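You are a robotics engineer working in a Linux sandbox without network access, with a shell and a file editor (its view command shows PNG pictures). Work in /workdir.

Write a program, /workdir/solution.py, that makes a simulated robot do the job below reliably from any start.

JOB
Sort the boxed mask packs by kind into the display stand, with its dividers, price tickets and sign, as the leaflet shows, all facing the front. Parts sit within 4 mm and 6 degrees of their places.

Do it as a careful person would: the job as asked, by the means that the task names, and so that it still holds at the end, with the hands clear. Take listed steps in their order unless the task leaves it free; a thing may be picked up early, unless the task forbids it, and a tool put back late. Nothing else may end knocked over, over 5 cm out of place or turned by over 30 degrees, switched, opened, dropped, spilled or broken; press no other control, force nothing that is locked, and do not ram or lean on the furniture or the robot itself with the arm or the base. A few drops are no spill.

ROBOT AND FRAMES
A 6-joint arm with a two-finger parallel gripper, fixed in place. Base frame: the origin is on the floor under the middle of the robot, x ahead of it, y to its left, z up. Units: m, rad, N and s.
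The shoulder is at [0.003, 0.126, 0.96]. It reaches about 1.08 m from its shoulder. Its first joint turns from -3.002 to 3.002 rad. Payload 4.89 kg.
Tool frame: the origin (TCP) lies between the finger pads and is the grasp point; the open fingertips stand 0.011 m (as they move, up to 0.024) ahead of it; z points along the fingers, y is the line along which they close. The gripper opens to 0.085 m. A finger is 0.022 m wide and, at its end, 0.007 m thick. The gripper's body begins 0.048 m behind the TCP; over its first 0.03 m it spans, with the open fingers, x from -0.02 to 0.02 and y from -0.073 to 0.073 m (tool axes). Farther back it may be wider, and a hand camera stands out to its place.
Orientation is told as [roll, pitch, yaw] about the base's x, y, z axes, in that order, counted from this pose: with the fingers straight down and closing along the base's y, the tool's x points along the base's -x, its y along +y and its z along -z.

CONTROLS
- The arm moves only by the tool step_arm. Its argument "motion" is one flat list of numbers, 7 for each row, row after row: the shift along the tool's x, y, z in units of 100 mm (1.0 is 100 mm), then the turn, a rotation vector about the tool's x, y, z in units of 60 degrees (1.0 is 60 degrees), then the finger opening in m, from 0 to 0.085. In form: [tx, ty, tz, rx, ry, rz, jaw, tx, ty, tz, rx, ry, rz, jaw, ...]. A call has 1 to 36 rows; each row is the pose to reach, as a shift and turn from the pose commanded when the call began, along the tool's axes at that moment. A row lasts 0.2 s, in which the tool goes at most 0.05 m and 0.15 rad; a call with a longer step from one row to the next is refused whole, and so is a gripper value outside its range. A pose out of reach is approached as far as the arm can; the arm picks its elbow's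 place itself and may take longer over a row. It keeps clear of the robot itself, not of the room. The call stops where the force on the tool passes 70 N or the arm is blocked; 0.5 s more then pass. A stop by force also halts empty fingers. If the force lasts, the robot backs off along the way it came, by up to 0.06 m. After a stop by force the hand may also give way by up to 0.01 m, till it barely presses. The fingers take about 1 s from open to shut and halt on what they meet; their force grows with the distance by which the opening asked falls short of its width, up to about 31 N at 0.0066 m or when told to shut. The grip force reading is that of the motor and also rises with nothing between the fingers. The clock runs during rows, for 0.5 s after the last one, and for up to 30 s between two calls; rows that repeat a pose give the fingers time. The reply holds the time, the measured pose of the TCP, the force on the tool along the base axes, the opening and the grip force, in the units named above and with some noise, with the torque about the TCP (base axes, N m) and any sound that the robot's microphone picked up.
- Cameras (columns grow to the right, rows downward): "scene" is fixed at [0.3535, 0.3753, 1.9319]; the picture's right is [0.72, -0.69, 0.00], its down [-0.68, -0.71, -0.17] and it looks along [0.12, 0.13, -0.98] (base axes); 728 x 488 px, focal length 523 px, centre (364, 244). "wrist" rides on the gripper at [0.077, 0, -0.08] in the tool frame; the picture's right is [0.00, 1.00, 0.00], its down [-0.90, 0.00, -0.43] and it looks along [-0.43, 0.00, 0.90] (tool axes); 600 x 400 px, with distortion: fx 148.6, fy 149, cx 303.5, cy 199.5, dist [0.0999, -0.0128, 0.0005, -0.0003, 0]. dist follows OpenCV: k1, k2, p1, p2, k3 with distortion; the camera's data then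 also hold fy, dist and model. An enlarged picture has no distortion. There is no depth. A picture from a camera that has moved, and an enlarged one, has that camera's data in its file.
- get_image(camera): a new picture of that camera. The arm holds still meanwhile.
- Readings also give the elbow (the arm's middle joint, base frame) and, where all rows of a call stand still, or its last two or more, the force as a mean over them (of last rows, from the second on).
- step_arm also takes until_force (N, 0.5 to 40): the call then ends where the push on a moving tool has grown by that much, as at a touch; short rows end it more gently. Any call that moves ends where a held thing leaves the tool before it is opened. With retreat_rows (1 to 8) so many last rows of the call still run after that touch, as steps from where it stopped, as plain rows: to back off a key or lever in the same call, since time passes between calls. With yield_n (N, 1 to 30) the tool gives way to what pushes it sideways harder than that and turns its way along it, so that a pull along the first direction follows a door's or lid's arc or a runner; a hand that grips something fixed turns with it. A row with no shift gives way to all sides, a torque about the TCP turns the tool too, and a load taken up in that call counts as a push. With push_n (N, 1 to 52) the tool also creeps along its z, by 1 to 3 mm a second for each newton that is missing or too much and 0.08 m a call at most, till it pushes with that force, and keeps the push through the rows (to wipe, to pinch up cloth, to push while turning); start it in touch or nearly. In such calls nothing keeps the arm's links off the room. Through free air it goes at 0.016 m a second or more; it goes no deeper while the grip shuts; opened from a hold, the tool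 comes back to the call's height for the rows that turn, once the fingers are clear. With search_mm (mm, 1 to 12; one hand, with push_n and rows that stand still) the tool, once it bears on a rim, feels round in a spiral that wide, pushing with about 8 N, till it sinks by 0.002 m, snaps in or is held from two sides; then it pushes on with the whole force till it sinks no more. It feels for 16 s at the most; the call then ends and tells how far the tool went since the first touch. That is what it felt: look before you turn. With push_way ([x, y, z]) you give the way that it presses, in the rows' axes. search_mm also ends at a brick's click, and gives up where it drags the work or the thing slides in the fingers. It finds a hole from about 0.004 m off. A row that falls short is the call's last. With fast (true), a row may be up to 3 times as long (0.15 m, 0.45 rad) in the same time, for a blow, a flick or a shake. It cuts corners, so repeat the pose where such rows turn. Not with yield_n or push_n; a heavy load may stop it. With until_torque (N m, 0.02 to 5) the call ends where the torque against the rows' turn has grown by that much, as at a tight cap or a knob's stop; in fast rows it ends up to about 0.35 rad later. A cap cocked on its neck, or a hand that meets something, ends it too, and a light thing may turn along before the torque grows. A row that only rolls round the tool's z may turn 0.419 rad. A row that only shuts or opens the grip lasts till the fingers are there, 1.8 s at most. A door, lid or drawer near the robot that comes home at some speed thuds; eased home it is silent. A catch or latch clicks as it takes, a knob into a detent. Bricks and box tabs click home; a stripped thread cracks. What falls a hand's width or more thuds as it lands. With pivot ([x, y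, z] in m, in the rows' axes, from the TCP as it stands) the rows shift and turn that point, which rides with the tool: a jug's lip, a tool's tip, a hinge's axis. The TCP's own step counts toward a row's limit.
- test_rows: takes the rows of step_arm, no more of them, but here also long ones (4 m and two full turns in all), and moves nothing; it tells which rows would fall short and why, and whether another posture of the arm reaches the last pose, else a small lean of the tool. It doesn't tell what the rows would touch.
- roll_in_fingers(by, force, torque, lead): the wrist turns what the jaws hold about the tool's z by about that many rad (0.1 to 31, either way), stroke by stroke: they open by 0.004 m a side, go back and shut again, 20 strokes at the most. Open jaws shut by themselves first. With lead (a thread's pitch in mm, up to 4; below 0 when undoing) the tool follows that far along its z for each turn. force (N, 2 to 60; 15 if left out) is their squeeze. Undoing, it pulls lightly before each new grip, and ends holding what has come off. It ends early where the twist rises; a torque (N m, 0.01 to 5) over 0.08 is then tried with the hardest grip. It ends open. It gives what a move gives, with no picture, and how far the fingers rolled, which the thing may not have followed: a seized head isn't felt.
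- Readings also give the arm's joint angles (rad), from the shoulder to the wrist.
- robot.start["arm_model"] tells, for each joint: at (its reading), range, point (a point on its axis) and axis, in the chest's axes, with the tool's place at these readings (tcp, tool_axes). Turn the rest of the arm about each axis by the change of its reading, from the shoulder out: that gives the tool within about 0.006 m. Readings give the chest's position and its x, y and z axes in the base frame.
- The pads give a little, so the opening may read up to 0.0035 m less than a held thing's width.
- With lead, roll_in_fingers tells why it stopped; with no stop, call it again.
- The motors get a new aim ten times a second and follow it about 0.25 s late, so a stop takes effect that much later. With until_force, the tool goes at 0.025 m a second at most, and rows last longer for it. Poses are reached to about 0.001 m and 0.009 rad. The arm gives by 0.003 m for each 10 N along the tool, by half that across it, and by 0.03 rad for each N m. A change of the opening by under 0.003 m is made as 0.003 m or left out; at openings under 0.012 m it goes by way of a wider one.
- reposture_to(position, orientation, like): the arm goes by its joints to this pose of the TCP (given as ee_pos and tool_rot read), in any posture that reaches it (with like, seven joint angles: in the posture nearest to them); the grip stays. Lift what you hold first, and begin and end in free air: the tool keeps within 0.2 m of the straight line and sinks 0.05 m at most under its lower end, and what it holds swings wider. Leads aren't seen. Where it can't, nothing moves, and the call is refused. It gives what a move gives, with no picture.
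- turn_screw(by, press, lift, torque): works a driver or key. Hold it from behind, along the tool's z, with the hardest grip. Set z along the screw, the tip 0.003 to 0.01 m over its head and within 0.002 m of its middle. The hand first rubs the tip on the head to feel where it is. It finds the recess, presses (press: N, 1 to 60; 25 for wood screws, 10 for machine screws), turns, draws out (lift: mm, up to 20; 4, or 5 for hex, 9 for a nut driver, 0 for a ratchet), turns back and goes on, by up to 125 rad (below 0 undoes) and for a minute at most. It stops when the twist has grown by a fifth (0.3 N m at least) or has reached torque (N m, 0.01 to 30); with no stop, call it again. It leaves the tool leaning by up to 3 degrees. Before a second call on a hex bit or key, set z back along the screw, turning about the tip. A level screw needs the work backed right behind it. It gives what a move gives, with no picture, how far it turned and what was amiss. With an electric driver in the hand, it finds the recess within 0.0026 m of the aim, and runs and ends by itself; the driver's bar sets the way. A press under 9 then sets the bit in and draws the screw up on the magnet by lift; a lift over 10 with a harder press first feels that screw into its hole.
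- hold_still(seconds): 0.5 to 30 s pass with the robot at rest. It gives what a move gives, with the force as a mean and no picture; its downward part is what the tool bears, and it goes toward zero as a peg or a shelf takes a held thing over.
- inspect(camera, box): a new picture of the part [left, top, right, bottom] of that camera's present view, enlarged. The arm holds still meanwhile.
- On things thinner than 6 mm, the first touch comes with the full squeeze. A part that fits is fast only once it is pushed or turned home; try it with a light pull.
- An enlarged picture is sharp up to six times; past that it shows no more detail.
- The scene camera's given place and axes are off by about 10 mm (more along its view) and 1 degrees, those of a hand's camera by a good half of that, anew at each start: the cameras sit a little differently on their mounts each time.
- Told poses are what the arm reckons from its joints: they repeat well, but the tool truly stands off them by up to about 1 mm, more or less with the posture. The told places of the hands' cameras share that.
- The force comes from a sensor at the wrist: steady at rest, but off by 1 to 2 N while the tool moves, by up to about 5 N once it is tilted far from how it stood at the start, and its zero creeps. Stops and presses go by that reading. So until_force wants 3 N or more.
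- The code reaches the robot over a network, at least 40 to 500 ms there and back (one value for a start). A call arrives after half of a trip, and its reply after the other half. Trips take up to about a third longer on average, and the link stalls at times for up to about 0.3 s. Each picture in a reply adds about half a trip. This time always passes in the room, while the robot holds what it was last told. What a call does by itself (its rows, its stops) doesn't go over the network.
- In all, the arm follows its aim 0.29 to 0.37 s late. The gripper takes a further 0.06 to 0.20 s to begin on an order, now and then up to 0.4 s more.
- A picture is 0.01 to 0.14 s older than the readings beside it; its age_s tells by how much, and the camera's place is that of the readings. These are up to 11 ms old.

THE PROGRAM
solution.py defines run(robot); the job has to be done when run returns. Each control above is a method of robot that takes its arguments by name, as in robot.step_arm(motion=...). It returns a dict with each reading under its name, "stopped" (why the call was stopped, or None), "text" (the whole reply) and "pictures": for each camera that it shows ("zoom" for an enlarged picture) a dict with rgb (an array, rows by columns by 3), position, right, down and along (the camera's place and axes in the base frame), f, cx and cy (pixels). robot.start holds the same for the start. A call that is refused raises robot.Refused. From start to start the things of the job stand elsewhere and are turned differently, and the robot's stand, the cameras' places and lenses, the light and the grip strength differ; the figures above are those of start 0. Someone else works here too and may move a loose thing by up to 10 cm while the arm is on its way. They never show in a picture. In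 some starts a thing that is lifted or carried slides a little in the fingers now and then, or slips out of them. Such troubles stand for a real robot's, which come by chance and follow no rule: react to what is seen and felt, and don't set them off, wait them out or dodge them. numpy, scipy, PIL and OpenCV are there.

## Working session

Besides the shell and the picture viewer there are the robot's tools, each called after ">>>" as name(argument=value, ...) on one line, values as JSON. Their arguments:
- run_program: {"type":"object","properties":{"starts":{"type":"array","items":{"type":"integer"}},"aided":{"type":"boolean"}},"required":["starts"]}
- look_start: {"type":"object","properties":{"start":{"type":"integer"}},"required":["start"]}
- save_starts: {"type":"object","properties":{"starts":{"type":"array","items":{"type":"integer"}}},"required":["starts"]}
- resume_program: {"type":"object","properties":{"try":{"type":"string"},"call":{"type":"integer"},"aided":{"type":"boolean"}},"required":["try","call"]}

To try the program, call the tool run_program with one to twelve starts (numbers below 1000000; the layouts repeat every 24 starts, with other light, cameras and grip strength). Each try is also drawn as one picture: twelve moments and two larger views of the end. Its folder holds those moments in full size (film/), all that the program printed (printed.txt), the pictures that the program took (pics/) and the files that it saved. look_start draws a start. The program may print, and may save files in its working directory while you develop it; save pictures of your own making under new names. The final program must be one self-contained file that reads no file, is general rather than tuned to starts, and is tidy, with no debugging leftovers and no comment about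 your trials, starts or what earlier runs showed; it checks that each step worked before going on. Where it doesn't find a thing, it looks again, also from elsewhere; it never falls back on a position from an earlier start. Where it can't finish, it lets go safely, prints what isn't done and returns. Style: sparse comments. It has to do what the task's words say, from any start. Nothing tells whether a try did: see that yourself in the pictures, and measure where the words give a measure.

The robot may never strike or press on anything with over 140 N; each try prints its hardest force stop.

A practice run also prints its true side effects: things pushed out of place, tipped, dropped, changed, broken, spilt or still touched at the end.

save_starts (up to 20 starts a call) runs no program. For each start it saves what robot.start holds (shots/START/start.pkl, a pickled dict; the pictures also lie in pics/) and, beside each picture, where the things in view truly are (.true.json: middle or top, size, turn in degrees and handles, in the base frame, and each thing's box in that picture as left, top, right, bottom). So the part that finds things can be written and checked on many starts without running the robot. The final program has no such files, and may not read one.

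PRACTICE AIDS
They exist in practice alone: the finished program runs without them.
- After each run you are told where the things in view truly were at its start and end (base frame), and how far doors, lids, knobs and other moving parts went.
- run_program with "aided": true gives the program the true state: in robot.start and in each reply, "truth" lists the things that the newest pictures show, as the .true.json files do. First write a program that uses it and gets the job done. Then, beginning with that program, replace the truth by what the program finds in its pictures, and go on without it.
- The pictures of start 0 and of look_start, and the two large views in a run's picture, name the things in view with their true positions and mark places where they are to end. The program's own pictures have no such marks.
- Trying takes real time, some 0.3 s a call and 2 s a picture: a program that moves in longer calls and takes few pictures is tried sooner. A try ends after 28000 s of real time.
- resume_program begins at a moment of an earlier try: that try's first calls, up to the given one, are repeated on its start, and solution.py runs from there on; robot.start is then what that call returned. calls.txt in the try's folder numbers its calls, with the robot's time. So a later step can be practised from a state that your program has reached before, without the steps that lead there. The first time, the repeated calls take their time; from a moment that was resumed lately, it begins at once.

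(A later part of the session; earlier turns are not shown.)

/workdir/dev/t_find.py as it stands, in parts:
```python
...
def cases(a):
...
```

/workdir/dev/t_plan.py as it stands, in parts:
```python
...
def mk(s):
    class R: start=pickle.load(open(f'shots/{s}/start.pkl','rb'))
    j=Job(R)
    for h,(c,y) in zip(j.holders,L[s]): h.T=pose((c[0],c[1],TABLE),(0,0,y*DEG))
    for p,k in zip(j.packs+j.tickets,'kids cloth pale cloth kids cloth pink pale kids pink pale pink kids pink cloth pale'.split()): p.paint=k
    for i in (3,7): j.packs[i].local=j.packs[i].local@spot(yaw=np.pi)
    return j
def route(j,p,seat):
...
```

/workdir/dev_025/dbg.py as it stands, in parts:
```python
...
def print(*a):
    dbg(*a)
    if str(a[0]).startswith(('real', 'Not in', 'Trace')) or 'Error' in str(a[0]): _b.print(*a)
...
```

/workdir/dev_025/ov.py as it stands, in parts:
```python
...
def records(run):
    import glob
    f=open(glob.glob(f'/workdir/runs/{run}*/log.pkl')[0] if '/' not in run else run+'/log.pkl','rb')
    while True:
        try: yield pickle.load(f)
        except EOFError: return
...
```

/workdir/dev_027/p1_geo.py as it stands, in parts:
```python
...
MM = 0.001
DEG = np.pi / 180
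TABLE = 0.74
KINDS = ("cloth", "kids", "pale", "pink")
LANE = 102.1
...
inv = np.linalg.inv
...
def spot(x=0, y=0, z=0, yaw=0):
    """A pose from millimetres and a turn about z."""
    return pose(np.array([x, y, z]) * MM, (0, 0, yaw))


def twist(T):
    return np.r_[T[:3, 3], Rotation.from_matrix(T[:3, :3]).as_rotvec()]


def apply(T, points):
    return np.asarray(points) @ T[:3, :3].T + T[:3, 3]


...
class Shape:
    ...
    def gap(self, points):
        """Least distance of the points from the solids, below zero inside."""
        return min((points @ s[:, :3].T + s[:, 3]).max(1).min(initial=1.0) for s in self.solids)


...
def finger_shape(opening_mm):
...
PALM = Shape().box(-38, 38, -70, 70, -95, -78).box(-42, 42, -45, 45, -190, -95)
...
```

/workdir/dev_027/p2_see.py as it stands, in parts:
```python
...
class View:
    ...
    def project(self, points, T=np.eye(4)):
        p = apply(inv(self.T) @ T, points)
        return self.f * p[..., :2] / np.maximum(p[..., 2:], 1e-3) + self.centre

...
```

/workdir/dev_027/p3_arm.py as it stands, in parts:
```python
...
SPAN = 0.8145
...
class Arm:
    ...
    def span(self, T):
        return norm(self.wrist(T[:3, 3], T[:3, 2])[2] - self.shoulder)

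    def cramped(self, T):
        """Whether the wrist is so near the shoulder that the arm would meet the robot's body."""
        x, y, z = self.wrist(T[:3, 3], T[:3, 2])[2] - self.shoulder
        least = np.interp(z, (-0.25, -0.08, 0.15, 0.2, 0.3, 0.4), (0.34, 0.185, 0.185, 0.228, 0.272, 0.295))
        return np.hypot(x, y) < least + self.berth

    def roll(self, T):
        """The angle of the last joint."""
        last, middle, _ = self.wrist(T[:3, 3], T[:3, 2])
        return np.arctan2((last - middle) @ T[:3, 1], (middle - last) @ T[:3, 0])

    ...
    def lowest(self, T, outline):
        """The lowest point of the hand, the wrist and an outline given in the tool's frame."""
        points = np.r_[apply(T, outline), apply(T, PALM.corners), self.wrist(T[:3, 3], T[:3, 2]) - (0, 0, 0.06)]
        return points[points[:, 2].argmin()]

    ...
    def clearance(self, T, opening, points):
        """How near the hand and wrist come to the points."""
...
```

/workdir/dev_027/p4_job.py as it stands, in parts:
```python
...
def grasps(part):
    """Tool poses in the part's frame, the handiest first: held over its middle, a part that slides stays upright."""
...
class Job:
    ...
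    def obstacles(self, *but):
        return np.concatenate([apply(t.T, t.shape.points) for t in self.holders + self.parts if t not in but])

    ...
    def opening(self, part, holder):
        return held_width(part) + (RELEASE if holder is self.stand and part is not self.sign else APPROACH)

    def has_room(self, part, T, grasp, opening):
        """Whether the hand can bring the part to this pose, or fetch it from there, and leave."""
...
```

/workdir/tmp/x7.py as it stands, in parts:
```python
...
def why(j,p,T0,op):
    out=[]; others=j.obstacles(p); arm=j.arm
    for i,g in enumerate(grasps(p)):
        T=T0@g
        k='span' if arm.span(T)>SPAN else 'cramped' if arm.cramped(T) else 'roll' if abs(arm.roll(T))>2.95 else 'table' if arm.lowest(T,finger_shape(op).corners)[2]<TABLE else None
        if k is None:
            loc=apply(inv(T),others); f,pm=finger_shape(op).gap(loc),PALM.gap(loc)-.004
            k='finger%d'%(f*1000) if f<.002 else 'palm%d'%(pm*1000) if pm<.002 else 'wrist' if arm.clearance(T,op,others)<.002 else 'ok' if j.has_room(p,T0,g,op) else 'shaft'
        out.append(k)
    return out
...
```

```bash
cd /workdir; python dev/events.py 028 | cut -c1-1500; echo; for s in 139 140 141 142 143 144 145 146 147 148; do grep -H "DROPPED\|^LOST\|   found\|slipped" runs/028_start$s/dbg.txt | sed 's/runs.028_start//; s/.dbg.txt//' | cut -c1-150; done
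```

```text
028_start139  |divdi g1.6/1.4/3.2 "DROPPED divider down0.15" found 0.05 stand "divider not seen" found 0.82 None "no way take hold divider" |divdi "no way take hold divider" |paccl "no way take hold divider" |packi "no way take hold divider" |pacpa "no way take hold divider" |pacpi "no way take hold divider" |ticcl P-6.9 "no way take hold ticket" "no way take hold ticket" |ticpi "DROPPED pink fly" found 0.05 rack "ticket not seen" found 0.05 rack "ticket not seen" found 0.05 rack "ticket not seen" "no way take hold divider" "no way take hold ticket" "no way take hold ticket" found 0.05 rack "ticket not seen" found 0.05 rack "ticket not seen" found 0.05 rack "ticket not seen" |sigsi "DROPPED sign lift0.15" found 0.05 rack "sign not seen" found 0.05 rack "sign not seen" found 0.05 rack "sign not seen" "no way take hold divider" "no way take hold ticket" "no way take hold ticket" found 0.05 rack "sign not seen" found 0.05 rack "sign not seen" found 0.05 rack "sign not seen" "Not place: divider" "Not place: ticket kids" "Not place: ticket pink" "Not place: ticket pale" "Not place: sign"
028_start140  |ticcl P-7.7 |ticki "DROPPED kids lift0.18" found 0.98 rack |ticki P-7.1 |ticpa P-6.9 |ticpi P-6.4
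028_start141  |ticcl "DROPPED cloth lift0.17" found 0.91 rack |ticcl P0.6 P-6.4 |ticki "DROPPED kids lift0.15" found 1.0 None |ticki>tray p0.1/0/-0.4/0.51 |ticki>rack P-9.3 |ticki P-7.1 |ticpa "DROPPED pale lift0.09" found 0.97 None |ticpa>rack P-9.1 |ticpa P-7.0 |ticpi "DROPPED pink fly" found 0.99 None "no way take hold ticket" "no way take hold ticket" |sigsi "DROPPED sign down0.14" found 0.88 stand "no way take hold ticket" "Not place: ticket pink"
028_start142  |ticcl P-6.9 |ticki "DROPPED kids lift0.12" found 0.86 None |ticki>tray p-25.1/19.7/31/0.72 |ticki>rack p8/13.5/-9.8/0.43 P-9.0 "no way take hold ticket" |ticpa "DROPPED pale fly" found 0.93 None |ticpa>rack p-2.3/11.3/-4.4/0.58 P-10.1 |ticpa "ticket other way round" |ticpa>rack p7.3/-8.2/-24.4/0.77 P-9.8 |ticpa P-7.0 |ticpi "DROPPED pink fly" found 0.99 None "no way take hold ticket" "no way take hold ticket" "no way take hold ticket" |sigsi "DROPPED sign down0.07" found 0.38 stand "sign not seen" found 0.57 None "sign not seen" found 0.87 None "no way take hold sign" "no way take hold ticket" |ticpi P-6.6 "no way take hold sign" "Not place: ticket kids" "Not place: sign"
028_start143  |divdi s44(-0.4,-0.7,-0.9) |divdi s44(-0.8,0.2,-0.5) |divdi s44(0.2,-0.4,-0.8) |ticcl P-7.1 |ticki P-7.5 |ticpa P-6.8 |ticpi "DROPPED pink lift0.09" found 0.97 None |ticpi>rack P-9.4 |ticpi P-6.8
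028_start144  |divdi g2.1/1.4/3.4 |packi g-0.5/-0.2/1.2 |ticcl "DROPPED cloth down0.10" found 1.0 None "no way take hold ticket" |ticki P-7.0 |ticpa P-7.4 |ticpi P-8.0 |ticcl>tray "fingers met something way ticket" found 0.96 None |ticcl>tray p11/13.2/-34.4/0.76 |ticcl>rack p5.2/0.2/-34.4/0.62 P-9.3 |ticcl "ticket other way round" |ticcl>tray p4.5/-12.3/-34.4/0.47 |ticcl>tray p-14.4/1.7/7/0.66 |ticcl>rack p5.2/1.7/-34.4/0.64 P-9.2 |ticcl P-7.4 |sigsi "rack had looked for"
028_start145  |ticcl "DROPPED cloth fly" found 0.85 None "ticket not seen" found 0.95 None |ticcl>rack "ticket other way round" |ticcl>rack P-9.0 |ticcl P-6.8 |ticki "DROPPED kids lift0.10" found 0.99 None |ticki>tray p-6.1/0.6/6.2/0.58 |ticki>rack p1.1/3.5/34.4/0.55 P-9.7 |ticki "ticket other way round" |ticki>tray p-15.7/-2.9/34.4/0.51 |ticki>tray p-21/11.6/32/0.65 p-23.3/13.8/33.4/0.69 |ticki>rack p5.5/5.3/-27/0.58 P-9.6 |ticki P-7.3 |ticpa "DROPPED pale lift0.14" found 0.61 rack "ticket not seen" found 0.81 None "ticket not seen" found 0.94 None |ticpa "ticket other way round" |ticpa "ticket other way round" |ticpa "ticket other way round" |ticpa "ticket other way round" |ticpi P-7.0 |ticpa "ticket not where it was" found 0.86 None "ticket not seen" found 0.89 None |ticpa "ticket other way round" |ticpa "ticket other way round" |ticpa "ticket other way round" |ticpa "ticket other way round" |ticpa "ticket not where it was" found 0.0 None "ticket not seen" found 0.84 None "ticket not seen" found 0.9 None |ticpa "ticket other way round" |ticpa P-2.2 P-1.9 P-1.9 P-6.4 "ticket not where it was put" found 0.68 stand "ticket not seen" found 0.99 None "no way take hold ticket" "Not place: ticket pale"
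028_start146  |divdi g1.6/1.4/4.3 |ticcl P-6.9 |ticki P-6.7 |ticpa P-6.7 |ticpi "DROPPED pink fly" found 0.98 None |ticpi>tray p-14.9/-9.7/-29.6/0.18 |ticpi>rack p1.3/3.5/34.4/0.41 P-8.8 |ticpi "ticket other way round" |ticpi>tray "ticket not where it was" found 1.05 rack |ticpi>tray p4.5/-12.3/-34/0.39 |ticpi>tray p-18/-13/-33.2/0.23 |ticpi>rack p7.6/11.4/-5.2/0.4 P-9.1 |ticpi P-1.3 P0.1 P-7.0
028_start147  |ticcl P-6.9 |ticki "DROPPED kids lift0.08" found 0.05 rack "ticket not seen" found 0.05 rack "ticket not seen" found 0.05 rack "ticket not seen" |ticpa P-0.8 P-0.4 P-6.7 |ticpi "DROPPED pink fly" found 0.97 None "no way take hold ticket" found 0.05 rack "ticket not seen" found 0.05 rack "ticket not seen" found 0.05 rack "ticket not seen" "no way take hold ticket" |sigsi "DROPPED sign fly" found 0.05 stand "sign not seen" found 0.05 stand "sign not seen" found 0.28 stand "sign not seen" "no way take hold ticket" found 0.05 stand "sign not seen" found 0.31 None "sign not seen" found 0.8 None "no way take hold sign" "Not place: ticket kids" "Not place: ticket pink" "Not place: sign"
028_start148  |divdi "DROPPED divider lift0.17" found 0.05 rack "divider not seen" found 0.96 None "no way take hold divider" "no way take hold divider" |paccl "no way take hold divider" |packi "no way take hold divider" |pacpa "no way take hold divider" |pacpi "no way take hold divider" |ticcl P-7.0 |ticki P-7.3 |ticpa "DROPPED pale down0.12" found 1.03 stand |ticpi "ticket not where it was" found 0.56 rack "ticket not seen" found 0.9 rack |ticpi P-1.3 P-1.4 P-7.1 "no way take hold divider" |sigsi "rack had looked for" |sigsi "no way take hold divider" "Not place: divider"

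139:DROPPED divider down0.15
139:   found 0.05 stand [ -1. 194.  61.  -0.  -1.  80.] 
139:LOST lane divider stand frame [  -2. -101.   78.] from drop [  -1. -106.   78.] yaw -1 tilt 107
139:   found 0.82 None [-19.  94.  76.  70. -86.  55.]  TRUE-EST 1.9 -0.2 1.5 0.3 tilt 107/104.4
139:LOST lane divider stand frame [  -2. -101.   78.] from drop [  -1. -106.   78.] yaw -1 tilt 107
139:DROPPED pink fly
139:   found 0.05 rack [-42. -40.  23.   9.  21.   0.] 
139:LOST pink price ticket stand frame [  419. -1176.  -741.] from drop [ 370. -995. -740.] yaw 207 tilt 90
139:   found 0.05 rack [-38. -31.  30. -13.  12.  -0.] 
139:LOST pink price ticket stand frame [  419. -1176.  -741.] from drop [ 370. -995. -740.] yaw 207 tilt 90
139:   found 0.05 rack [-36. -32.  27. -14.   6.   1.] 
139:LOST pink price ticket stand frame [  419. -1176.  -741.] from drop [ 370. -995. -740.] yaw 207 tilt 90
139:   found 0.05 rack [-48. -36.  25.  -5.  -0.  -0.] 
139:LOST pink price ticket stand frame [  419. -1176.  -741.] from drop [ 370. -995. -740.] yaw 207 tilt 90
139:   found 0.05 rack [-37. -31.  30. -13.  13.   0.] 
139:LOST pink price ticket stand frame [  419. -1176.  -741.] from drop [ 370. -995. -740.] yaw 207 tilt 90
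139:   found 0.05 rack [-41. -33.  28. -15.  13.   1.] 
139:LOST pink price ticket stand frame [  419. -1176.  -741.] from drop [ 370. -995. -740.] yaw 207 tilt 90
139:DROPPED sign lift0.15
139:   found 0.05 rack [-4. 41. 47. -2. -4.  0.] 
139:LOST mask sign stand frame [ 130. -109.   16.] from drop [111.  42.  16.] yaw -1 tilt 75
139:   found 0.05 rack [-2. 44. 59. -5.  1. -0.] 
139:LOST mask sign stand frame [ 130. -109.   16.] from drop [111.  42.  16.] yaw -1 tilt 75
139:   found 0.05 rack [ 4. 45. 51. -6.  0. -1.] 
139:LOST mask sign stand frame [ 130. -109.   16.] from drop [111.  42.  16.] yaw -1 tilt 75
139:   found 0.05 rack [-4. 41. 56. -2. -2. -0.] 
139:LOST mask sign stand frame [ 130. -109.   16.] from drop [111.  42.  16.] yaw -1 tilt 75
139:   found 0.05 rack [ 2. 44. 54. -6. -2.  0.] 
139:LOST mask sign stand frame [ 130. -109.   16.] from drop [111.  42.  16.] yaw -1 tilt 75
139:   found 0.05 rack [ 5. 45. 52. -5.  2. -0.] 
139:LOST mask sign stand frame [ 130. -109.   16.] from drop [111.  42.  16.] yaw -1 tilt 75
140:DROPPED kids lift0.18
140:   found 0.98 rack [-134.  -35.   26.   -8.   -1.    1.]  TRUE-EST -0.2 -1.1 2.4 -0.4 tilt 11/7.7
140:LOST green price ticket stand frame [-123. -205.   29.] from drop [-0.  1. 29.] yaw 1 tilt 11
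141:DROPPED cloth lift0.17
141:   found 0.91 rack [ 44. -35.  30.  -3.   0.  -0.]  TRUE-EST 0.8 0.4 -1.6 0.3 tilt 11/3.0
141:LOST black price ticket stand frame [  13. -269.   29.] from drop [-0.  4. 29.] yaw -14 tilt 11
141:DROPPED kids lift0.15
141:   found 1.0 None [-135.   -2.   26.   10. -123. -122.]  TRUE-EST -0.8 -0.9 -0.2 37.6 tilt 90/90.4
141:LOST green price ticket stand frame [-154. -194.   26.] from drop [ 9. 36. 26.] yaw -5 tilt 90
141:DROPPED pale lift0.09
141:   found 0.97 None [ 136.  -27.   22.    1. -113. -140.]  TRUE-EST -0.6 0.2 -0.4 -177.7 tilt 78/77.7
141:LOST white price ticket stand frame [ 103. -284.   23.] from drop [ 4. 12. 23.] yaw -13 tilt 78
141:DROPPED pink fly
141:   found 0.99 None [ -50.   68.   28. -125.   -5. -125.]  TRUE-EST -0.2 0.4 -0.0 -89.6 tilt 90/89.9
141:LOST pink price ticket stand frame [ -55. -147.   28.] from drop [-94.  18.  28.] yaw 81 tilt 90
141:DROPPED sign down0.14
141:   found 0.88 stand [-52. 302. 206.   0.  -0.  14.]  TRUE-EST -0.1 -0.8 0.1 -0.2 tilt 0/0.1
141:LOST mask sign stand frame [ -0.  81. 207.] from drop [  0.  -0. 207.] yaw 0 tilt 0
142:DROPPED kids lift0.12
142:   found 0.86 None [-134.  -32.   18.   -1. -155.  -87.]  TRUE-EST -1.3 2.9 3.4 3.0 tilt 57/121.4
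142:LOST green price ticket stand frame [-136. -236.   18.] from drop [-0. 13. 18.] yaw 5 tilt 57
142:DROPPED pale fly
142:   found 0.93 None [110.  17.  26.  -1.  -0.  -1.]  TRUE-EST 0.9 1.3 2.0 -0.3 tilt 0/0.7
142:LOST white price ticket stand frame [  99. -171.   28.] from drop [ 1. -2. 27.] yaw 4 tilt 0
142:DROPPED pink fly
142:   found 0.99 None [ 82.  -9.  26.  83. -59. -71.]  TRUE-EST -0.5 0.7 -1.1 -77.6 tilt 92/92.6
142:LOST pink price ticket stand frame [  73. -200.   25.] from drop [98. 21. 26.] yaw 102 tilt 92
142:DROPPED sign down0.07
142:   found 0.38 stand [ 35. 275. 201.   6.   3.  -5.] 
142:LOST mask sign stand frame [  6. 263.   2.] from drop [  7. 189.   2.] yaw -84 tilt 90
142:   found 0.57 None [-27. 263.  63.  -2.  -3.  -5.]  TRUE-EST 62.5 204.4 -58.2 -84.1 tilt 90/3.7
142:LOST mask sign stand frame [  6. 263.   2.] from drop [  7. 189.   2.] yaw -84 tilt 90
142:   found 0.87 None [ 54. 458.   3. -69. -71.  70.]  TRUE-EST 0.8 0.3 -0.8 -7.2 tilt 90/90.4
142:LOST mask sign stand frame [  6. 263.   1.] from drop [  7. 189.   1.] yaw -84 tilt 90
143:DROPPED pink lift0.09
143:   found 0.97 None [-83. -22.  23.   2. 112. 139.]  TRUE-EST 0.4 0.7 -1.0 -179.6 tilt 77/78.0
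143:LOST pink price ticket stand frame [ -76. -196.   24.] from drop [-38.  17.  24.] yaw -2 tilt 77
144:DROPPED cloth down0.10
144:   found 1.0 None [-162.   78.   10.  115.    0.    0.]  TRUE-EST 0.8 1.5 -0.0 -179.6 tilt 119/115.3
144:LOST black price ticket stand frame [-153. -109.   13.] from drop [  1. -30.  12.] yaw 1 tilt 119
144:   found 0.96 None [-162.   79.   12.  120.    1.    0.]  TRUE-EST 0.7 -0.1 0.4 -179.9 tilt 119/120.0
144:LOST black price ticket stand frame [-152. -109.   12.] from drop [ 1. -0. 12.] yaw 1 tilt 119
145:DROPPED cloth fly
145:   found 0.85 None [-114.   60.   24.    0.   -1.    0.]  TRUE-EST -0.7 0.3 -2.3 0.4 tilt 0/0.9
145:LOST black price ticket stand frame [-113. -135.   21.] from drop [-33.  -2.  22.] yaw 4 tilt 0
145:   found 0.95 None [-114.   60.   23.    1.   -0.    0.]  TRUE-EST -0.4 0.0 -0.7 0.4 tilt 0/1.2
145:LOST black price ticket stand frame [-113. -136.   22.] from drop [-33.  -2.  22.] yaw 4 tilt 0
145:DROPPED kids lift0.10
145:   found 0.99 None [-133.  -57.   11.  119.   -0.    0.]  TRUE-EST -0.7 1.0 -0.3 -179.9 tilt 121/119.1
145:LOST green price ticket stand frame [-126. -254.   12.] from drop [  3. -22.  13.] yaw 3 tilt 121
145:DROPPED pale lift0.14
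145:   found 0.61 rack [135. -42.  29.   8.  -3.  -0.]  TRUE-EST 1.1 0.5 -0.1 -0.4 tilt 11/8.5
145:LOST white price ticket stand frame [ 143. -224.   28.] from drop [ 0. -4. 29.] yaw 3 tilt 11
145:   found 0.81 None [136. -45.  28.  -0.   1.  -0.]  TRUE-EST -0.2 3.5 1.3 -0.1 tilt 11/0.7
145:LOST white price ticket stand frame [ 143. -224.   28.] from drop [ 0. -4. 29.] yaw 3 tilt 11
145:   found 0.94 None [134. -47.  27.  -5.   3.  -0.]  TRUE-EST 1.5 5.1 1.9 -0.0 tilt 11/5.8
145:LOST white price ticket stand frame [ 143. -224.   28.] from drop [ 0. -4. 29.] yaw 3 tilt 11
145:   found 0.86 None [136. -45.  28.   1.  -1. 180.]  TRUE-EST 0.2 -3.0 0.8 179.8 tilt 11/1.2
145:LOST white price ticket stand frame [ 142. -225.   29.] from drop [ 1.  6. 29.] yaw 3 tilt 11
145:   found 0.89 None [ 132.  -47.   26.  -14.   -7. -179.]  TRUE-EST -3.5 -4.8 4.2 178.6 tilt 11/10.0
145:LOST white price ticket stand frame [ 142. -225.   29.] from drop [ 1.  6. 29.] yaw 3 tilt 11
145:   found 0.0 None [  -12.  -571. -1718.    -0.    -0.    42.]  TRUE-EST 465.0 291.0 1747.1 -42.0 tilt 11/0.0
145:LOST white price ticket stand frame [ 143. -224.   28.] from drop [ 4.  5. 29.] yaw 3 tilt 11
145:   found 0.84 None [136. -45.  28.  -0.  -1. 180.]  TRUE-EST 0.5 -3.2 0.7 -179.9 tilt 11/0.6
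145:LOST white price ticket stand frame [ 143. -224.   28.] from drop [ 4.  5. 29.] yaw 3 tilt 11
145:   found 0.9 None [136. -45.  28.   1.  -1. 180.]  TRUE-EST -0.1 -3.0 1.3 179.9 tilt 11/1.2
145:LOST white price ticket stand frame [ 143. -224.   28.] from drop [ 4.  5. 29.] yaw 3 tilt 11
145:   found 0.68 stand [ 51. 102.  37.   9. -10.  -3.]  TRUE-EST -2.4 10.3 -17.4 -1.4 tilt 53/13.5
145:LOST white price ticket stand frame [ 51. -72.  22.] from drop [ 2.  5. 22.] yaw 0 tilt 53
145:   found 0.99 None [ 52. 115.  21.   3. 153.  90.]  TRUE-EST 0.5 0.1 0.0 -2.3 tilt 53/119.2
145:LOST white price ticket stand frame [ 50. -72.  21.] from drop [ 2.  5. 22.] yaw 0 tilt 53
146:DROPPED pink fly
146:   found 0.98 None [ -12.  -40.   19.    7. -123. -125.]  TRUE-EST 1.9 -0.5 0.2 -170.9 tilt 90/88.6
146:LOST pink price ticket stand frame [ -30. -225.   17.] from drop [ -4. -26.  18.] yaw -1 tilt 90
146:   found 1.05 rack [-133.  -38.   29.  180.    1.    1.]  TRUE-EST -1.3 0.0 -0.2 179.3 tilt 180/179.4
146:LOST pink price ticket stand frame [-150. -209.   28.] from drop [-1. -1. 29.] yaw -7 tilt 180
147:DROPPED kids lift0.08
147:   found 0.05 rack [-143.  -43.   25.   12.   -1.   -0.] 
147:LOST green price ticket stand frame [-618. -407. -739.] from drop [-456. -187. -738.] yaw -106 tilt 90
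147:   found 0.05 rack [-148.  -42.   25.   12.  -19.    0.] 
147:LOST green price ticket stand frame [-618. -407. -739.] from drop [-456. -187. -738.] yaw -106 tilt 90
147:   found 0.05 rack [-149.  -43.   24.   15.  -19.    0.] 
147:LOST green price ticket stand frame [-618. -407. -739.] from drop [-456. -187. -738.] yaw -106 tilt 90
147:DROPPED pink fly
147:   found 0.97 None [ -81.   58.    5.   44. -100.  -88.]  TRUE-EST 1.7 -0.1 -0.2 -125.8 tilt 94/94.3
147:LOST green price ticket stand frame [-617. -406. -740.] from drop [-596. -215. -739.] yaw -106 tilt 90
147:LOST pink price ticket stand frame [-105. -130.    5.] from drop [-83.  62.   6.] yaw -131 tilt 94
147:   found 0.05 rack [-148.  -43.   25.   13.  -15.    1.] 
147:LOST green price ticket stand frame [-617. -406. -740.] from drop [-455. -186. -739.] yaw -106 tilt 90
147:   found 0.05 rack [-149.  -43.   22.   12.  -13.    1.] 
147:LOST green price ticket stand frame [-617. -406. -740.] from drop [-455. -186. -739.] yaw -106 tilt 90
147:   found 0.05 rack [-148.  -43.   25.   14.  -21.    0.] 
147:LOST green price ticket stand frame [-617. -406. -740.] from drop [-455. -186. -739.] yaw -106 tilt 90
147:DROPPED sign fly
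147:   found 0.05 stand [ 10. 276. 211.  -1.   1.   4.] 
147:LOST mask sign stand frame [ -2.  -0. 207.] from drop [  3.  -2. 207.] yaw -3 tilt 0
147:   found 0.05 stand [ 13. 271. 207.   5.   1.   4.] 
147:LOST mask sign stand frame [ -2.  -0. 207.] from drop [  2.  -1. 207.] yaw -3 tilt 0
147:   found 0.28 stand [ 13. 269. 197.   4.   2.   4.] 
147:LOST mask sign stand frame [ -2.  -0. 207.] from drop [  3.  -1. 207.] yaw -3 tilt 0
147:   found 0.05 stand [  9. 276. 211.  -0.   1.   4.] 
147:LOST mask sign stand frame [ -2.  -0. 207.] from drop [  3.  -2. 207.] yaw -3 tilt 0
147:   found 0.31 None [ 13. 187.  50.  -2.  -4.   2.]  TRUE-EST 9.5 0.2 156.3 -1.4 tilt 0/4.7
147:LOST mask sign stand frame [ -2.  -0. 207.] from drop [  3.  -1. 207.] yaw -3 tilt 0
147:   found 0.8 None [ 15. 170.  93.   0.  -0.   3.]  TRUE-EST -1.4 23.1 113.0 -2.5 tilt 0/0.4
147:LOST mask sign stand frame [ -3.  -0. 207.] from drop [  3.  -2. 207.] yaw -3 tilt 0
148:DROPPED divider lift0.17
148:   found 0.05 rack [125.   2.  66.  -2.   5.   0.] 
148:LOST lane divider stand frame [ -24. -254.   40.] from drop [-155.  -27.   40.] yaw -84 tilt 127
148:   found 0.96 None [ -38.  -12.   34.  -18. -135.   80.]  TRUE-EST 1.2 -4.5 -3.8 0.2 tilt 127/115.6
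148:LOST lane divider stand frame [ -24. -254.   40.] from drop [-155.  -27.   40.] yaw -84 tilt 127
148:DROPPED pale down0.12
148:   found 1.03 stand [ 52. 156.  31.  -0.   0.  -5.]  TRUE-EST 0.5 0.1 0.5 -1.6 tilt 0/0.2
148:LOST white price ticket stand frame [ 52. -81.  32.] from drop [ 0.  0. 32.] yaw -2 tilt 0
148:   found 0.56 rack [-53. -44.  34.  12.  -2.  -0.]  TRUE-EST 8.7 1.3 -6.1 -1.1 tilt 11/11.2
148:LOST pink price ticket stand frame [ -27. -284.   29.] from drop [-1. -3. 29.] yaw 4 tilt 11
148:   found 0.9 rack [-47. -42.  27.   8.   3.   0.]  TRUE-EST 2.4 1.1 1.7 -0.9 tilt 11/8.5
148:LOST pink price ticket stand frame [ -27. -284.   29.] from drop [-1. -3. 29.] yaw 4 tilt 11
```

```bash
cd /workdir; cat dev/t_find.py dev/fdata.py; grep -n "DROPPED kids" -A75 runs/028_start142/dbg.txt | grep -v "align ticket\|colour" | cut -c1-190 | head -20; awk '/=== ticket kids rack/{f=1} f{print; n++} n>22{exit}' runs/028_start142/dbg.txt | cut -c1-190
```

```text
# t_find.py RUN [start[:view]]...: replays the searches for lost parts
import sys; a=sys.argv[1:]; sys.argv=['x']; sys.path.insert(0,'/workdir/dev')
import t_plan; from t_plan import *
import ov
VERB=[]; LAST=[]
def _dbg(*x):
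    if VERB: print(*x)
    if x[0]=='   found': LAST[:]=[x[1]]
t_plan.dbg=_dbg; t_plan.ftr=t_plan.terr=lambda x:''; t_plan.report_lost=lambda *x:0
NAMES=dict(cloth='black',kids='green',pale='white',pink='pink')
def cases(a):
    seen=set()
    for run in a[0].split(','):
      for c in pickle.load(open(f'/workdir/tmp/find_{run}.pkl','rb')):
        if a[1:] and not {str(c['start']),f"{c['start']}:{c['v']}"}&set(a[1:]): continue
        j=mk(c['start']%24); snap=c['views'][0][5]
        for t,(n,sh,paint,par,local) in list(zip(j.things,snap))[1:]: t.paint,t.parent,t.local=paint,None if par is None else j.things[par],local
        p=j.things[c['idx']]
        for i,col in c["colours"].items(): j.things[i].colour=col
        if p.shape is TICKET: p.colour=(p.colour+np.median([q.colour for q in j.of_kind(p.paint)],0))/2
        views=[]
        for r in c['views']:
            pic=dict(r[2]); pic['rgb']=cv2.imdecode(np.frombuffer(r[3],np.uint8),1); views.append(View(pic,j.things,r[4]))
        near=(views[0].T[:3,3]+views[1].T[:3,3])/2; radius=min((0.12,0.16,0.24),key=lambda r:abs(views[0].T[2,3]-TABLE-0.26-r)); near[2]=TABLE
        key=(NAMES.get(p.paint,'')+' price' if p.shape is TICKET else p.name)
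        cand=[x for T in c['truth'] for x in T or [] if key in x['name'] and all(norm(np.array(x['centre'])-q.corners.mean(0))>0.012 for q in j.parts if q.name==p.name and q is not p)]
        tr=cand[0] if cand else None
        k=(run,c['start'],c['idx'],radius,tuple(np.round(tr['centre'],2)) if tr else 0)
        if k in seen: continue
        seen.add(k)
        j.missing[p]=pose(near,(0,0,yaw_of(j.stand.T))); it=iter(views); j.view_from=lambda *x:0; j.look=lambda *x,it=it:next(it); j.track=lambda h,v,j=j:j.stays(h,v)
        lane=KINDS.index(p.paint) if p.paint in KINDS else 0
        seat=spot((lane-1.5)*LANE,-81,10) if p.shape is TICKET else spot(0,82,164) if p.shape is SIGN else spot(0,3,8,90*DEG)
        yield c,j,p,seat,radius,tr,views
if __name__=='__main__':
    if a[-1]=='-v': VERB.append(1); a=a[:-1]
    for c,j,p,seat,radius,tr,views in cases(a):
        if p.shape is not TICKET and len(a)<2: continue
        t0=time.time(); o=f"{c['start']}:{c['v']} {p.paint} r{radius} true {tr and np.round(apply(inv(j.rack.T),np.array(tr['centre']))*1000).astype(int)} tilt {tr and tr['tilt']}: "
        try:
            j.find_part(p,seat,radius); m=apply(p.T,p.shape.middle)
            o+=f"{p.parent and p.parent.name} err {tr and np.round((tr['centre']-m)*1000).astype(int)} tilt {np.arccos(p.T[2,2])/DEG:.0f}"+(' WRONG' if not tr or norm(tr['centre']-m)>0.005 else '')
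        except Trouble as e: o+='NOT SEEN'+(' (floor)' if not tr or tr['centre'][2]<0.5 else '')
        print(o,LAST,f'{time.time()-t0:.0f}s',flush=True)
# fdata.py RUNS: collects the searches for lost parts (three views, state, truth) into tmp/find_RUN.pkl
import sys,glob,re; sys.path.insert(0,'/workdir/dev')
from ov import *
for run in sys.argv[1:]:
  out=[]
  for d in sorted(glob.glob(f'/workdir/runs/{run}_*')):
    if not os.path.exists(d+'/log.pkl'): continue
    txt=open(d+'/dbg.txt').read().split('\n'); want=[]; v=None; idx=None; survey={}; surveying=True
    for l in txt:
        m=re.match(r'   \[v(\d+) align (\D+)(\d+) ',l)
        if l.startswith('mount'): surveying=False
        if m:
            v=int(m.group(1))
            if int(m.group(3))>4: idx=int(m.group(3))
            elif surveying: survey[int(m.group(3))]=v
        if l.startswith('   found'): want.append((v,idx,l))
    if not want: continue
    V={}; truth=None; TR={}; S={}
    for r in records(d):
        if r[0]=='view' and (any(0<=w[0]-r[1]<=2 for w in want) or r[1] in survey.values()): V[r[1]]=r; TR[r[1]]=truth
        if r[0]=='align' and r[1] in survey.values(): S[r[1]]=r[-1]
        if r[0]=='call': truth=r[4].get('truth')
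    colours={}
    for h,n in survey.items():
        view,th=mkview(V[n],S[n]); view.things=th[1:]
        for i,t in enumerate(th):
            if t.parent is th[h]: colours[i]=base_colour(view,t)
    for v,idx,l in want:
        if all(k in V for k in (v-2,v-1,v)): out.append(dict(start=int(d.split('start')[1]),v=v,idx=idx,line=l,colour=colours[idx],colours=colours,views=[V[k] for k in (v-2,v-1,v)],truth=[TR[k] for k in (v-2,v-1,v)]))
  pickle.dump(out,open(f'/workdir/tmp/find_{run}.pkl','wb')); print(run,len(out))
244:DROPPED kids lift0.12
245-   [v111 align rack2 f=377] 0.88 d=-0.3 -0.2 -0.8 0.0 0.0 0.0
293-   found 0.86 None [-134.  -32.   18.   -1. -155.  -87.]  TRUE-EST -1.3 2.9 3.4 3.0 tilt 57/121.4
294-LOST green price ticket stand frame [-136. -236.   18.] from drop [-0. 13. 18.] yaw 5 tilt 57
295-   print 1.0 [0.021 0.014 0.016]
296-=== ticket kids tray [ 0.  6. 43.] grasp [ 0.   -0.96 -0.27] -0.0
298-   print 1.0 [0.029 0.019 0.02 ]
299-grip 0.0563
300-   HELD t=742.7 w=0.0563 z=0.209  TRUE-EST 0.3 2.5 0.9 -1.1 tilt 57/60.3
301-   HELD t=745.2 w=0.0563 z=0.214  TRUE-EST 0.4 2.1 0.4 160.0 tilt 87/90.3
302-   print slide [-25.1   0.   19.7   0.   31.    0. ] 0.72  TRUE-EST 0.5 2.0 0.2 147.4 tilt 87/90.3
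303-   [v115 align tray3 f=284] 0.98 d=0.4 -0.3 0.1 0.1 -0.0 0.0
304-   HELD t=748.6 w=0.0563 z=0.068  TRUE-EST 0.4 2.0 -0.1 -34.1 tilt 86/89.8
305-   <call 358 t=752.0 F=[-0.8, 0.4, -0.7] stopped in row 14: the force on the tool changed by as much as was asked; the commanded pose now lies on the row's line, as far along as the tool
306-   mouth -2
307-seated [-0.1 -2.1  0.1  0.2  0.2 -0.1]  TRUE-EST 0.6 2.7 0.5 156.6 tilt 90/90.3
308-   [v116 align tray3 f=614] 0.94 d=0.1 -0.1 -0.4 0.1 -0.1 -0.0
311-=== ticket kids rack [-135.  -38.    7.] grasp [ 0.   -0.56 -0.83] -0.0
312-   [v117 align tray3 f=235] 0.97 d=0.1 0.2 -0.2 -0.0 -0.0 -0.0
314-   print 1.0 [0.009 0.013 0.015]
=== ticket kids rack [-135.  -38.    7.] grasp [ 0.   -0.56 -0.83] -0.0
   [v117 align tray3 f=235] 0.97 d=0.1 0.2 -0.2 -0.0 -0.0 -0.0
   [v117 align ticket20 f=235] 0.95 d=-0.1 -0.2 -0.1 -0.4 0.1 0.0 TRUE-EST 0.7 -0.2 -0.3 -10.0 tilt 90/89.6
   print 1.0 [0.009 0.013 0.015]
grip 0.056
   print slide [ 8.   0.  13.5  0.  -9.8  0. ] 0.43  TRUE-EST -0.1 -0.7 0.5 0.2 tilt 1/0.2
   [v120 align rack2 f=364] 0.88 d=-4.6 -0.1 -0.6 0.3 -0.3 -0.1
   probe 0 -9.0  TRUE-EST -0.8 -1.0 0.4 0.2 tilt 0/0.6
   [v121 align rack2 f=594] 0.88 d=-0.0 0.3 -0.6 0.2 -0.5 -0.2
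   [v121 align ticket20 f=594] 0.90 d=0.3 0.3 0.0 0.7 -0.0 -0.3 TRUE-EST -0.8 -0.1 1.9 0.6 tilt 0/0.7
   colour ticket kids 0.75
there is no way to take hold of a ticket
=== ticket pale stand [ 51. -81.  14.] grasp [ 0.    0.22 -0.98] -0.0
   [v122 align rack2 f=325] 0.90 d=-0.4 -0.6 -0.2 0.2 -0.1 0.3
   [v122 align ticket23 f=325] 1.00 d=-0.6 -0.0 0.1 0.0 -0.0 -0.0 TRUE-EST 0.4 1.2 0.1 0.1 tilt 0/0.3
grip 0.056
   <call 386 t=836.6 F=[-0.1, 0.0, -0.1] heard: thud
DROPPED pale fly
   [v126 align stand1 f=377] 0.88 d=-0.9 0.9 -0.1 0.3 0.0 0.1 TRUE-EST 1.1 1.6 0.1 -0.1 tilt 0/0.3
   [v126 align ticket23 f=377] 0.26 d=1.7 0.6 -0.4 12.9 1.5 0.7
   [v126 align ticket23 f=377] 0.43 d=0.9 -1.1 3.8 10.4 0.2 0.4
   [v126 align rack2 f=377] 0.92 d=-0.0 -0.2 -1.1 0.1 -0.1 0.1
   [v126 align ticket23 f=377] 0.19 d=-0.0 0.9 -0.5 -3.6 -5.7 -0.7
```

```bash
cd /workdir; python dev/fdata.py 028; cat > tmp/x8.py <<'E'
import sys; a=sys.argv[1:]; sys.argv=['x']; sys.path.insert(0,'/workdir/dev')
from t_plan import *
import ov,collections
def why(j,p,T0,op):
    out=[]; others=j.obstacles(p); arm=j.arm
    for i,g in enumerate(grasps(p)):
        T=T0@g
        k='span' if arm.span(T)>SPAN else 'cramped' if arm.cramped(T) else 'roll' if abs(arm.roll(T))>2.95 else 'table' if arm.lowest(T,finger_shape(op).corners)[2]<TABLE else None
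        if k is None:
            loc=apply(inv(T),others); f,pm=finger_shape(op).gap(loc),PALM.gap(loc)-.004
            k='finger%d'%(f*1000) if f<.002 else 'palm%d'%(pm*1000) if pm<.002 else 'wrist' if arm.clearance(T,op,others)<.002 else 'ok' if j.has_room(p,T0,g,op) else 'shaft'
        out.append(k)
    return out
def nm(g): return '%s%d/%d'%('F' if g[1,0]<0 or g[2,0]>0.9 else 'B',round(np.arctan2(g[1,2],-g[2,2])/DEG),round(1000*g[2,3]))
def state(run,s,v):
    for r in ov.records(f'/workdir/runs/{run}_start{s}'):
        if r[0]=='view' and r[1]==v: snap=r[5]; break
    j=mk(s%24)
    for t,(n,sh,paint,par,local) in list(zip(j.things,snap))[1:]: t.paint,t.parent,t.local=paint,None if par is None else j.things[par],local
    return j
if __name__=='__main__':
    j=state(a[0],int(a[1]),int(a[2])); p=j.things[int(a[3])]; G=grasps(p)
    print(np.round(twist(p.local)/np.repeat((MM,DEG),3),1))
    W=why(j,p,p.T,j.opening(p,p.parent)); print([(nm(g),w) for g,w in zip(G,W) if (p.T@g)[2,2]<-0.6])
    seat=spot((KINDS.index(p.paint)-1.5)*LANE,-81,10); print(route(j,p,seat))
E
python tmp/x8.py 028 142 122 20
```

```text
028 62
[-135.3  -38.3    7.     0.     1.1  179.7]
[('F0/38', 'roll'), ('F13/38', 'roll'), ('F17/38', 'roll'), ('F-13/38', 'roll'), ('B0/38', 'ok'), ('B13/38', 'ok'), ('B17/38', 'ok'), ('B-13/38', 'ok'), ('F0/41', 'roll'), ('F13/41', 'roll'), ('F17/41', 'roll'), ('F-13/41', 'roll'), ('B0/41', 'ok'), ('B13/41', 'ok'), ('B17/41', 'ok'), ('B-13/41', 'ok'), ('F0/44', 'roll'), ('F13/44', 'roll'), ('F17/44', 'roll'), ('F-13/44', 'roll'), ('B0/44', 'ok'), ('B13/44', 'ok'), ('B17/44', 'ok'), ('B-13/44', 'ok'), ('F26/34', 'roll'), ('B26/34', 'palm-3'), ('F-26/34', 'roll'), ('B-26/34', 'ok'), ('F26/36', 'roll'), ('B26/36', 'palm-1'), ('F-26/36', 'roll'), ('B-26/36',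 'ok'), ('F34/33', 'roll'), ('B34/33', 'finger1'), ('F-34/33', 'roll'), ('B-34/33', 'ok'), ('F34/35', 'roll'), ('B34/35', 'finger1'), ('F-34/35', 'roll'), ('B-34/35', 'ok'), ('F43/33', 'roll'), ('B43/33', 'finger-4'), ('F-43/33', 'roll'), ('B-43/33', 'ok'), ('F43/35', 'roll'), ('B43/35', 'finger-4'), ('F-43/35', 'roll'), ('B-43/35', 'ok'), ('F52/32', 'roll'), ('B52/32', 'finger-7'), ('F-52/32', 'roll'), ('B-52/32', 'ok'), ('F52/34', 'roll'), ('B52/34', 'finger-7'), ('F-52/34', 'roll'), ('B-52/34', 'ok')]
!!
```

```bash
cd /workdir; timeout 500 python dev/t_find.py 028 145 2>&1 | cut -c1-150; grep -n "DROPPED pale" -A6 runs/028_start145/dbg.txt | cut -c1-160
```

```text
145:106 cloth r0.12 true [-115   61   22] tilt 0: NOT SEEN [np.float64(0.85)] 16s
145:109 cloth r0.16 true [-115   61   22] tilt 0: None err [ 0  0 -1] tilt 1 [np.float64(1.0)] 19s
145:125 kids r0.12 true [-134  -57   13] tilt 121: None err [-1  0  0] tilt 59 [np.float64(0.99)] 14s
145:165 pale r0.12 true [136 -42  29] tilt 11: NOT SEEN [0.61] 13s
145:168 pale r0.16 true [136 -42  29] tilt 11: NOT SEEN [0.71] 17s
145:171 pale r0.24 true [136 -42  29] tilt 11: rack err [0 0 0] tilt 8 [0.88] 34s
145:213 pale r0.12 true [ 52 115  21] tilt 53: None err [0 0 0] tilt 58 [np.float64(0.98)] 13s
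145:216 pale r0.16 true [ 52 115  21] tilt 53: None err [0 0 0] tilt 60 [np.float64(1.0)] 16s
524:DROPPED pale lift0.14
525-   [v165 align rack2 f=377] 0.96 d=-0.1 -0.2 0.3 0.1 -0.0 -0.0
526-   [v165 align ticket23 f=377] 0.30 d=-4.4 -0.8 -0.1 8.5 0.2 -0.1 TRUE-EST 5.6 0.2 0.2 -0.2 tilt 11/8.7
527-   [v165 align ticket23 f=377] 0.57 d=1.1 -1.4 -5.8 8.0 -2.5 -0.1 TRUE-EST 1.1 0.5 -0.1 -0.4 tilt 11/8.5
528-   [v165 align ticket23 f=377] 0.45 d=-0.6 -7.1 -1.7 0.3 -0.1 -0.3 TRUE-EST 0.7 3.7 8.8 -0.2 tilt 11/0.3
529-   [v165 align ticket23 f=377] 0.23 d=-12.0 -7.0 2.4 0.2 -0.0 -0.1 TRUE-EST 12.2 3.4 0.6 -0.3 tilt 11/0.2
530-   [v165 align ticket23 f=377] 0.24 d=10.2 -9.9 -0.7 0.2 -0.1 -0.1 TRUE-EST -10.1 6.3 -8.2 -0.3 tilt 11/0.2
```

```bash
cd /workdir; cat > tmp/x9.py <<'E'
import sys; b=sys.argv[1:]; sys.argv=['x']; sys.path.insert(0,'/workdir/dev')
from t_find import *
rows=[]
for arg in b[1:]:
  for c,j,p,seat,radius,tr,views in cases([b[0],arg]):
    ims=[]
    for v in views:
        u=v.project(np.array([tr['centre']]))[0]; M=np.float32([[4,0,200-4*u[0]],[0,4,150-4*u[1]]])
        ims.append(cv2.warpAffine(v.rgb,M,(400,300),flags=cv2.INTER_CUBIC)[...,::-1])
    rows.append(np.hstack(ims))
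cv2.imwrite('/workdir/tmp/a.png',np.vstack(rows))
E
python tmp/x9.py 028 145:165 145:168 140
```

```text
(no output)
```

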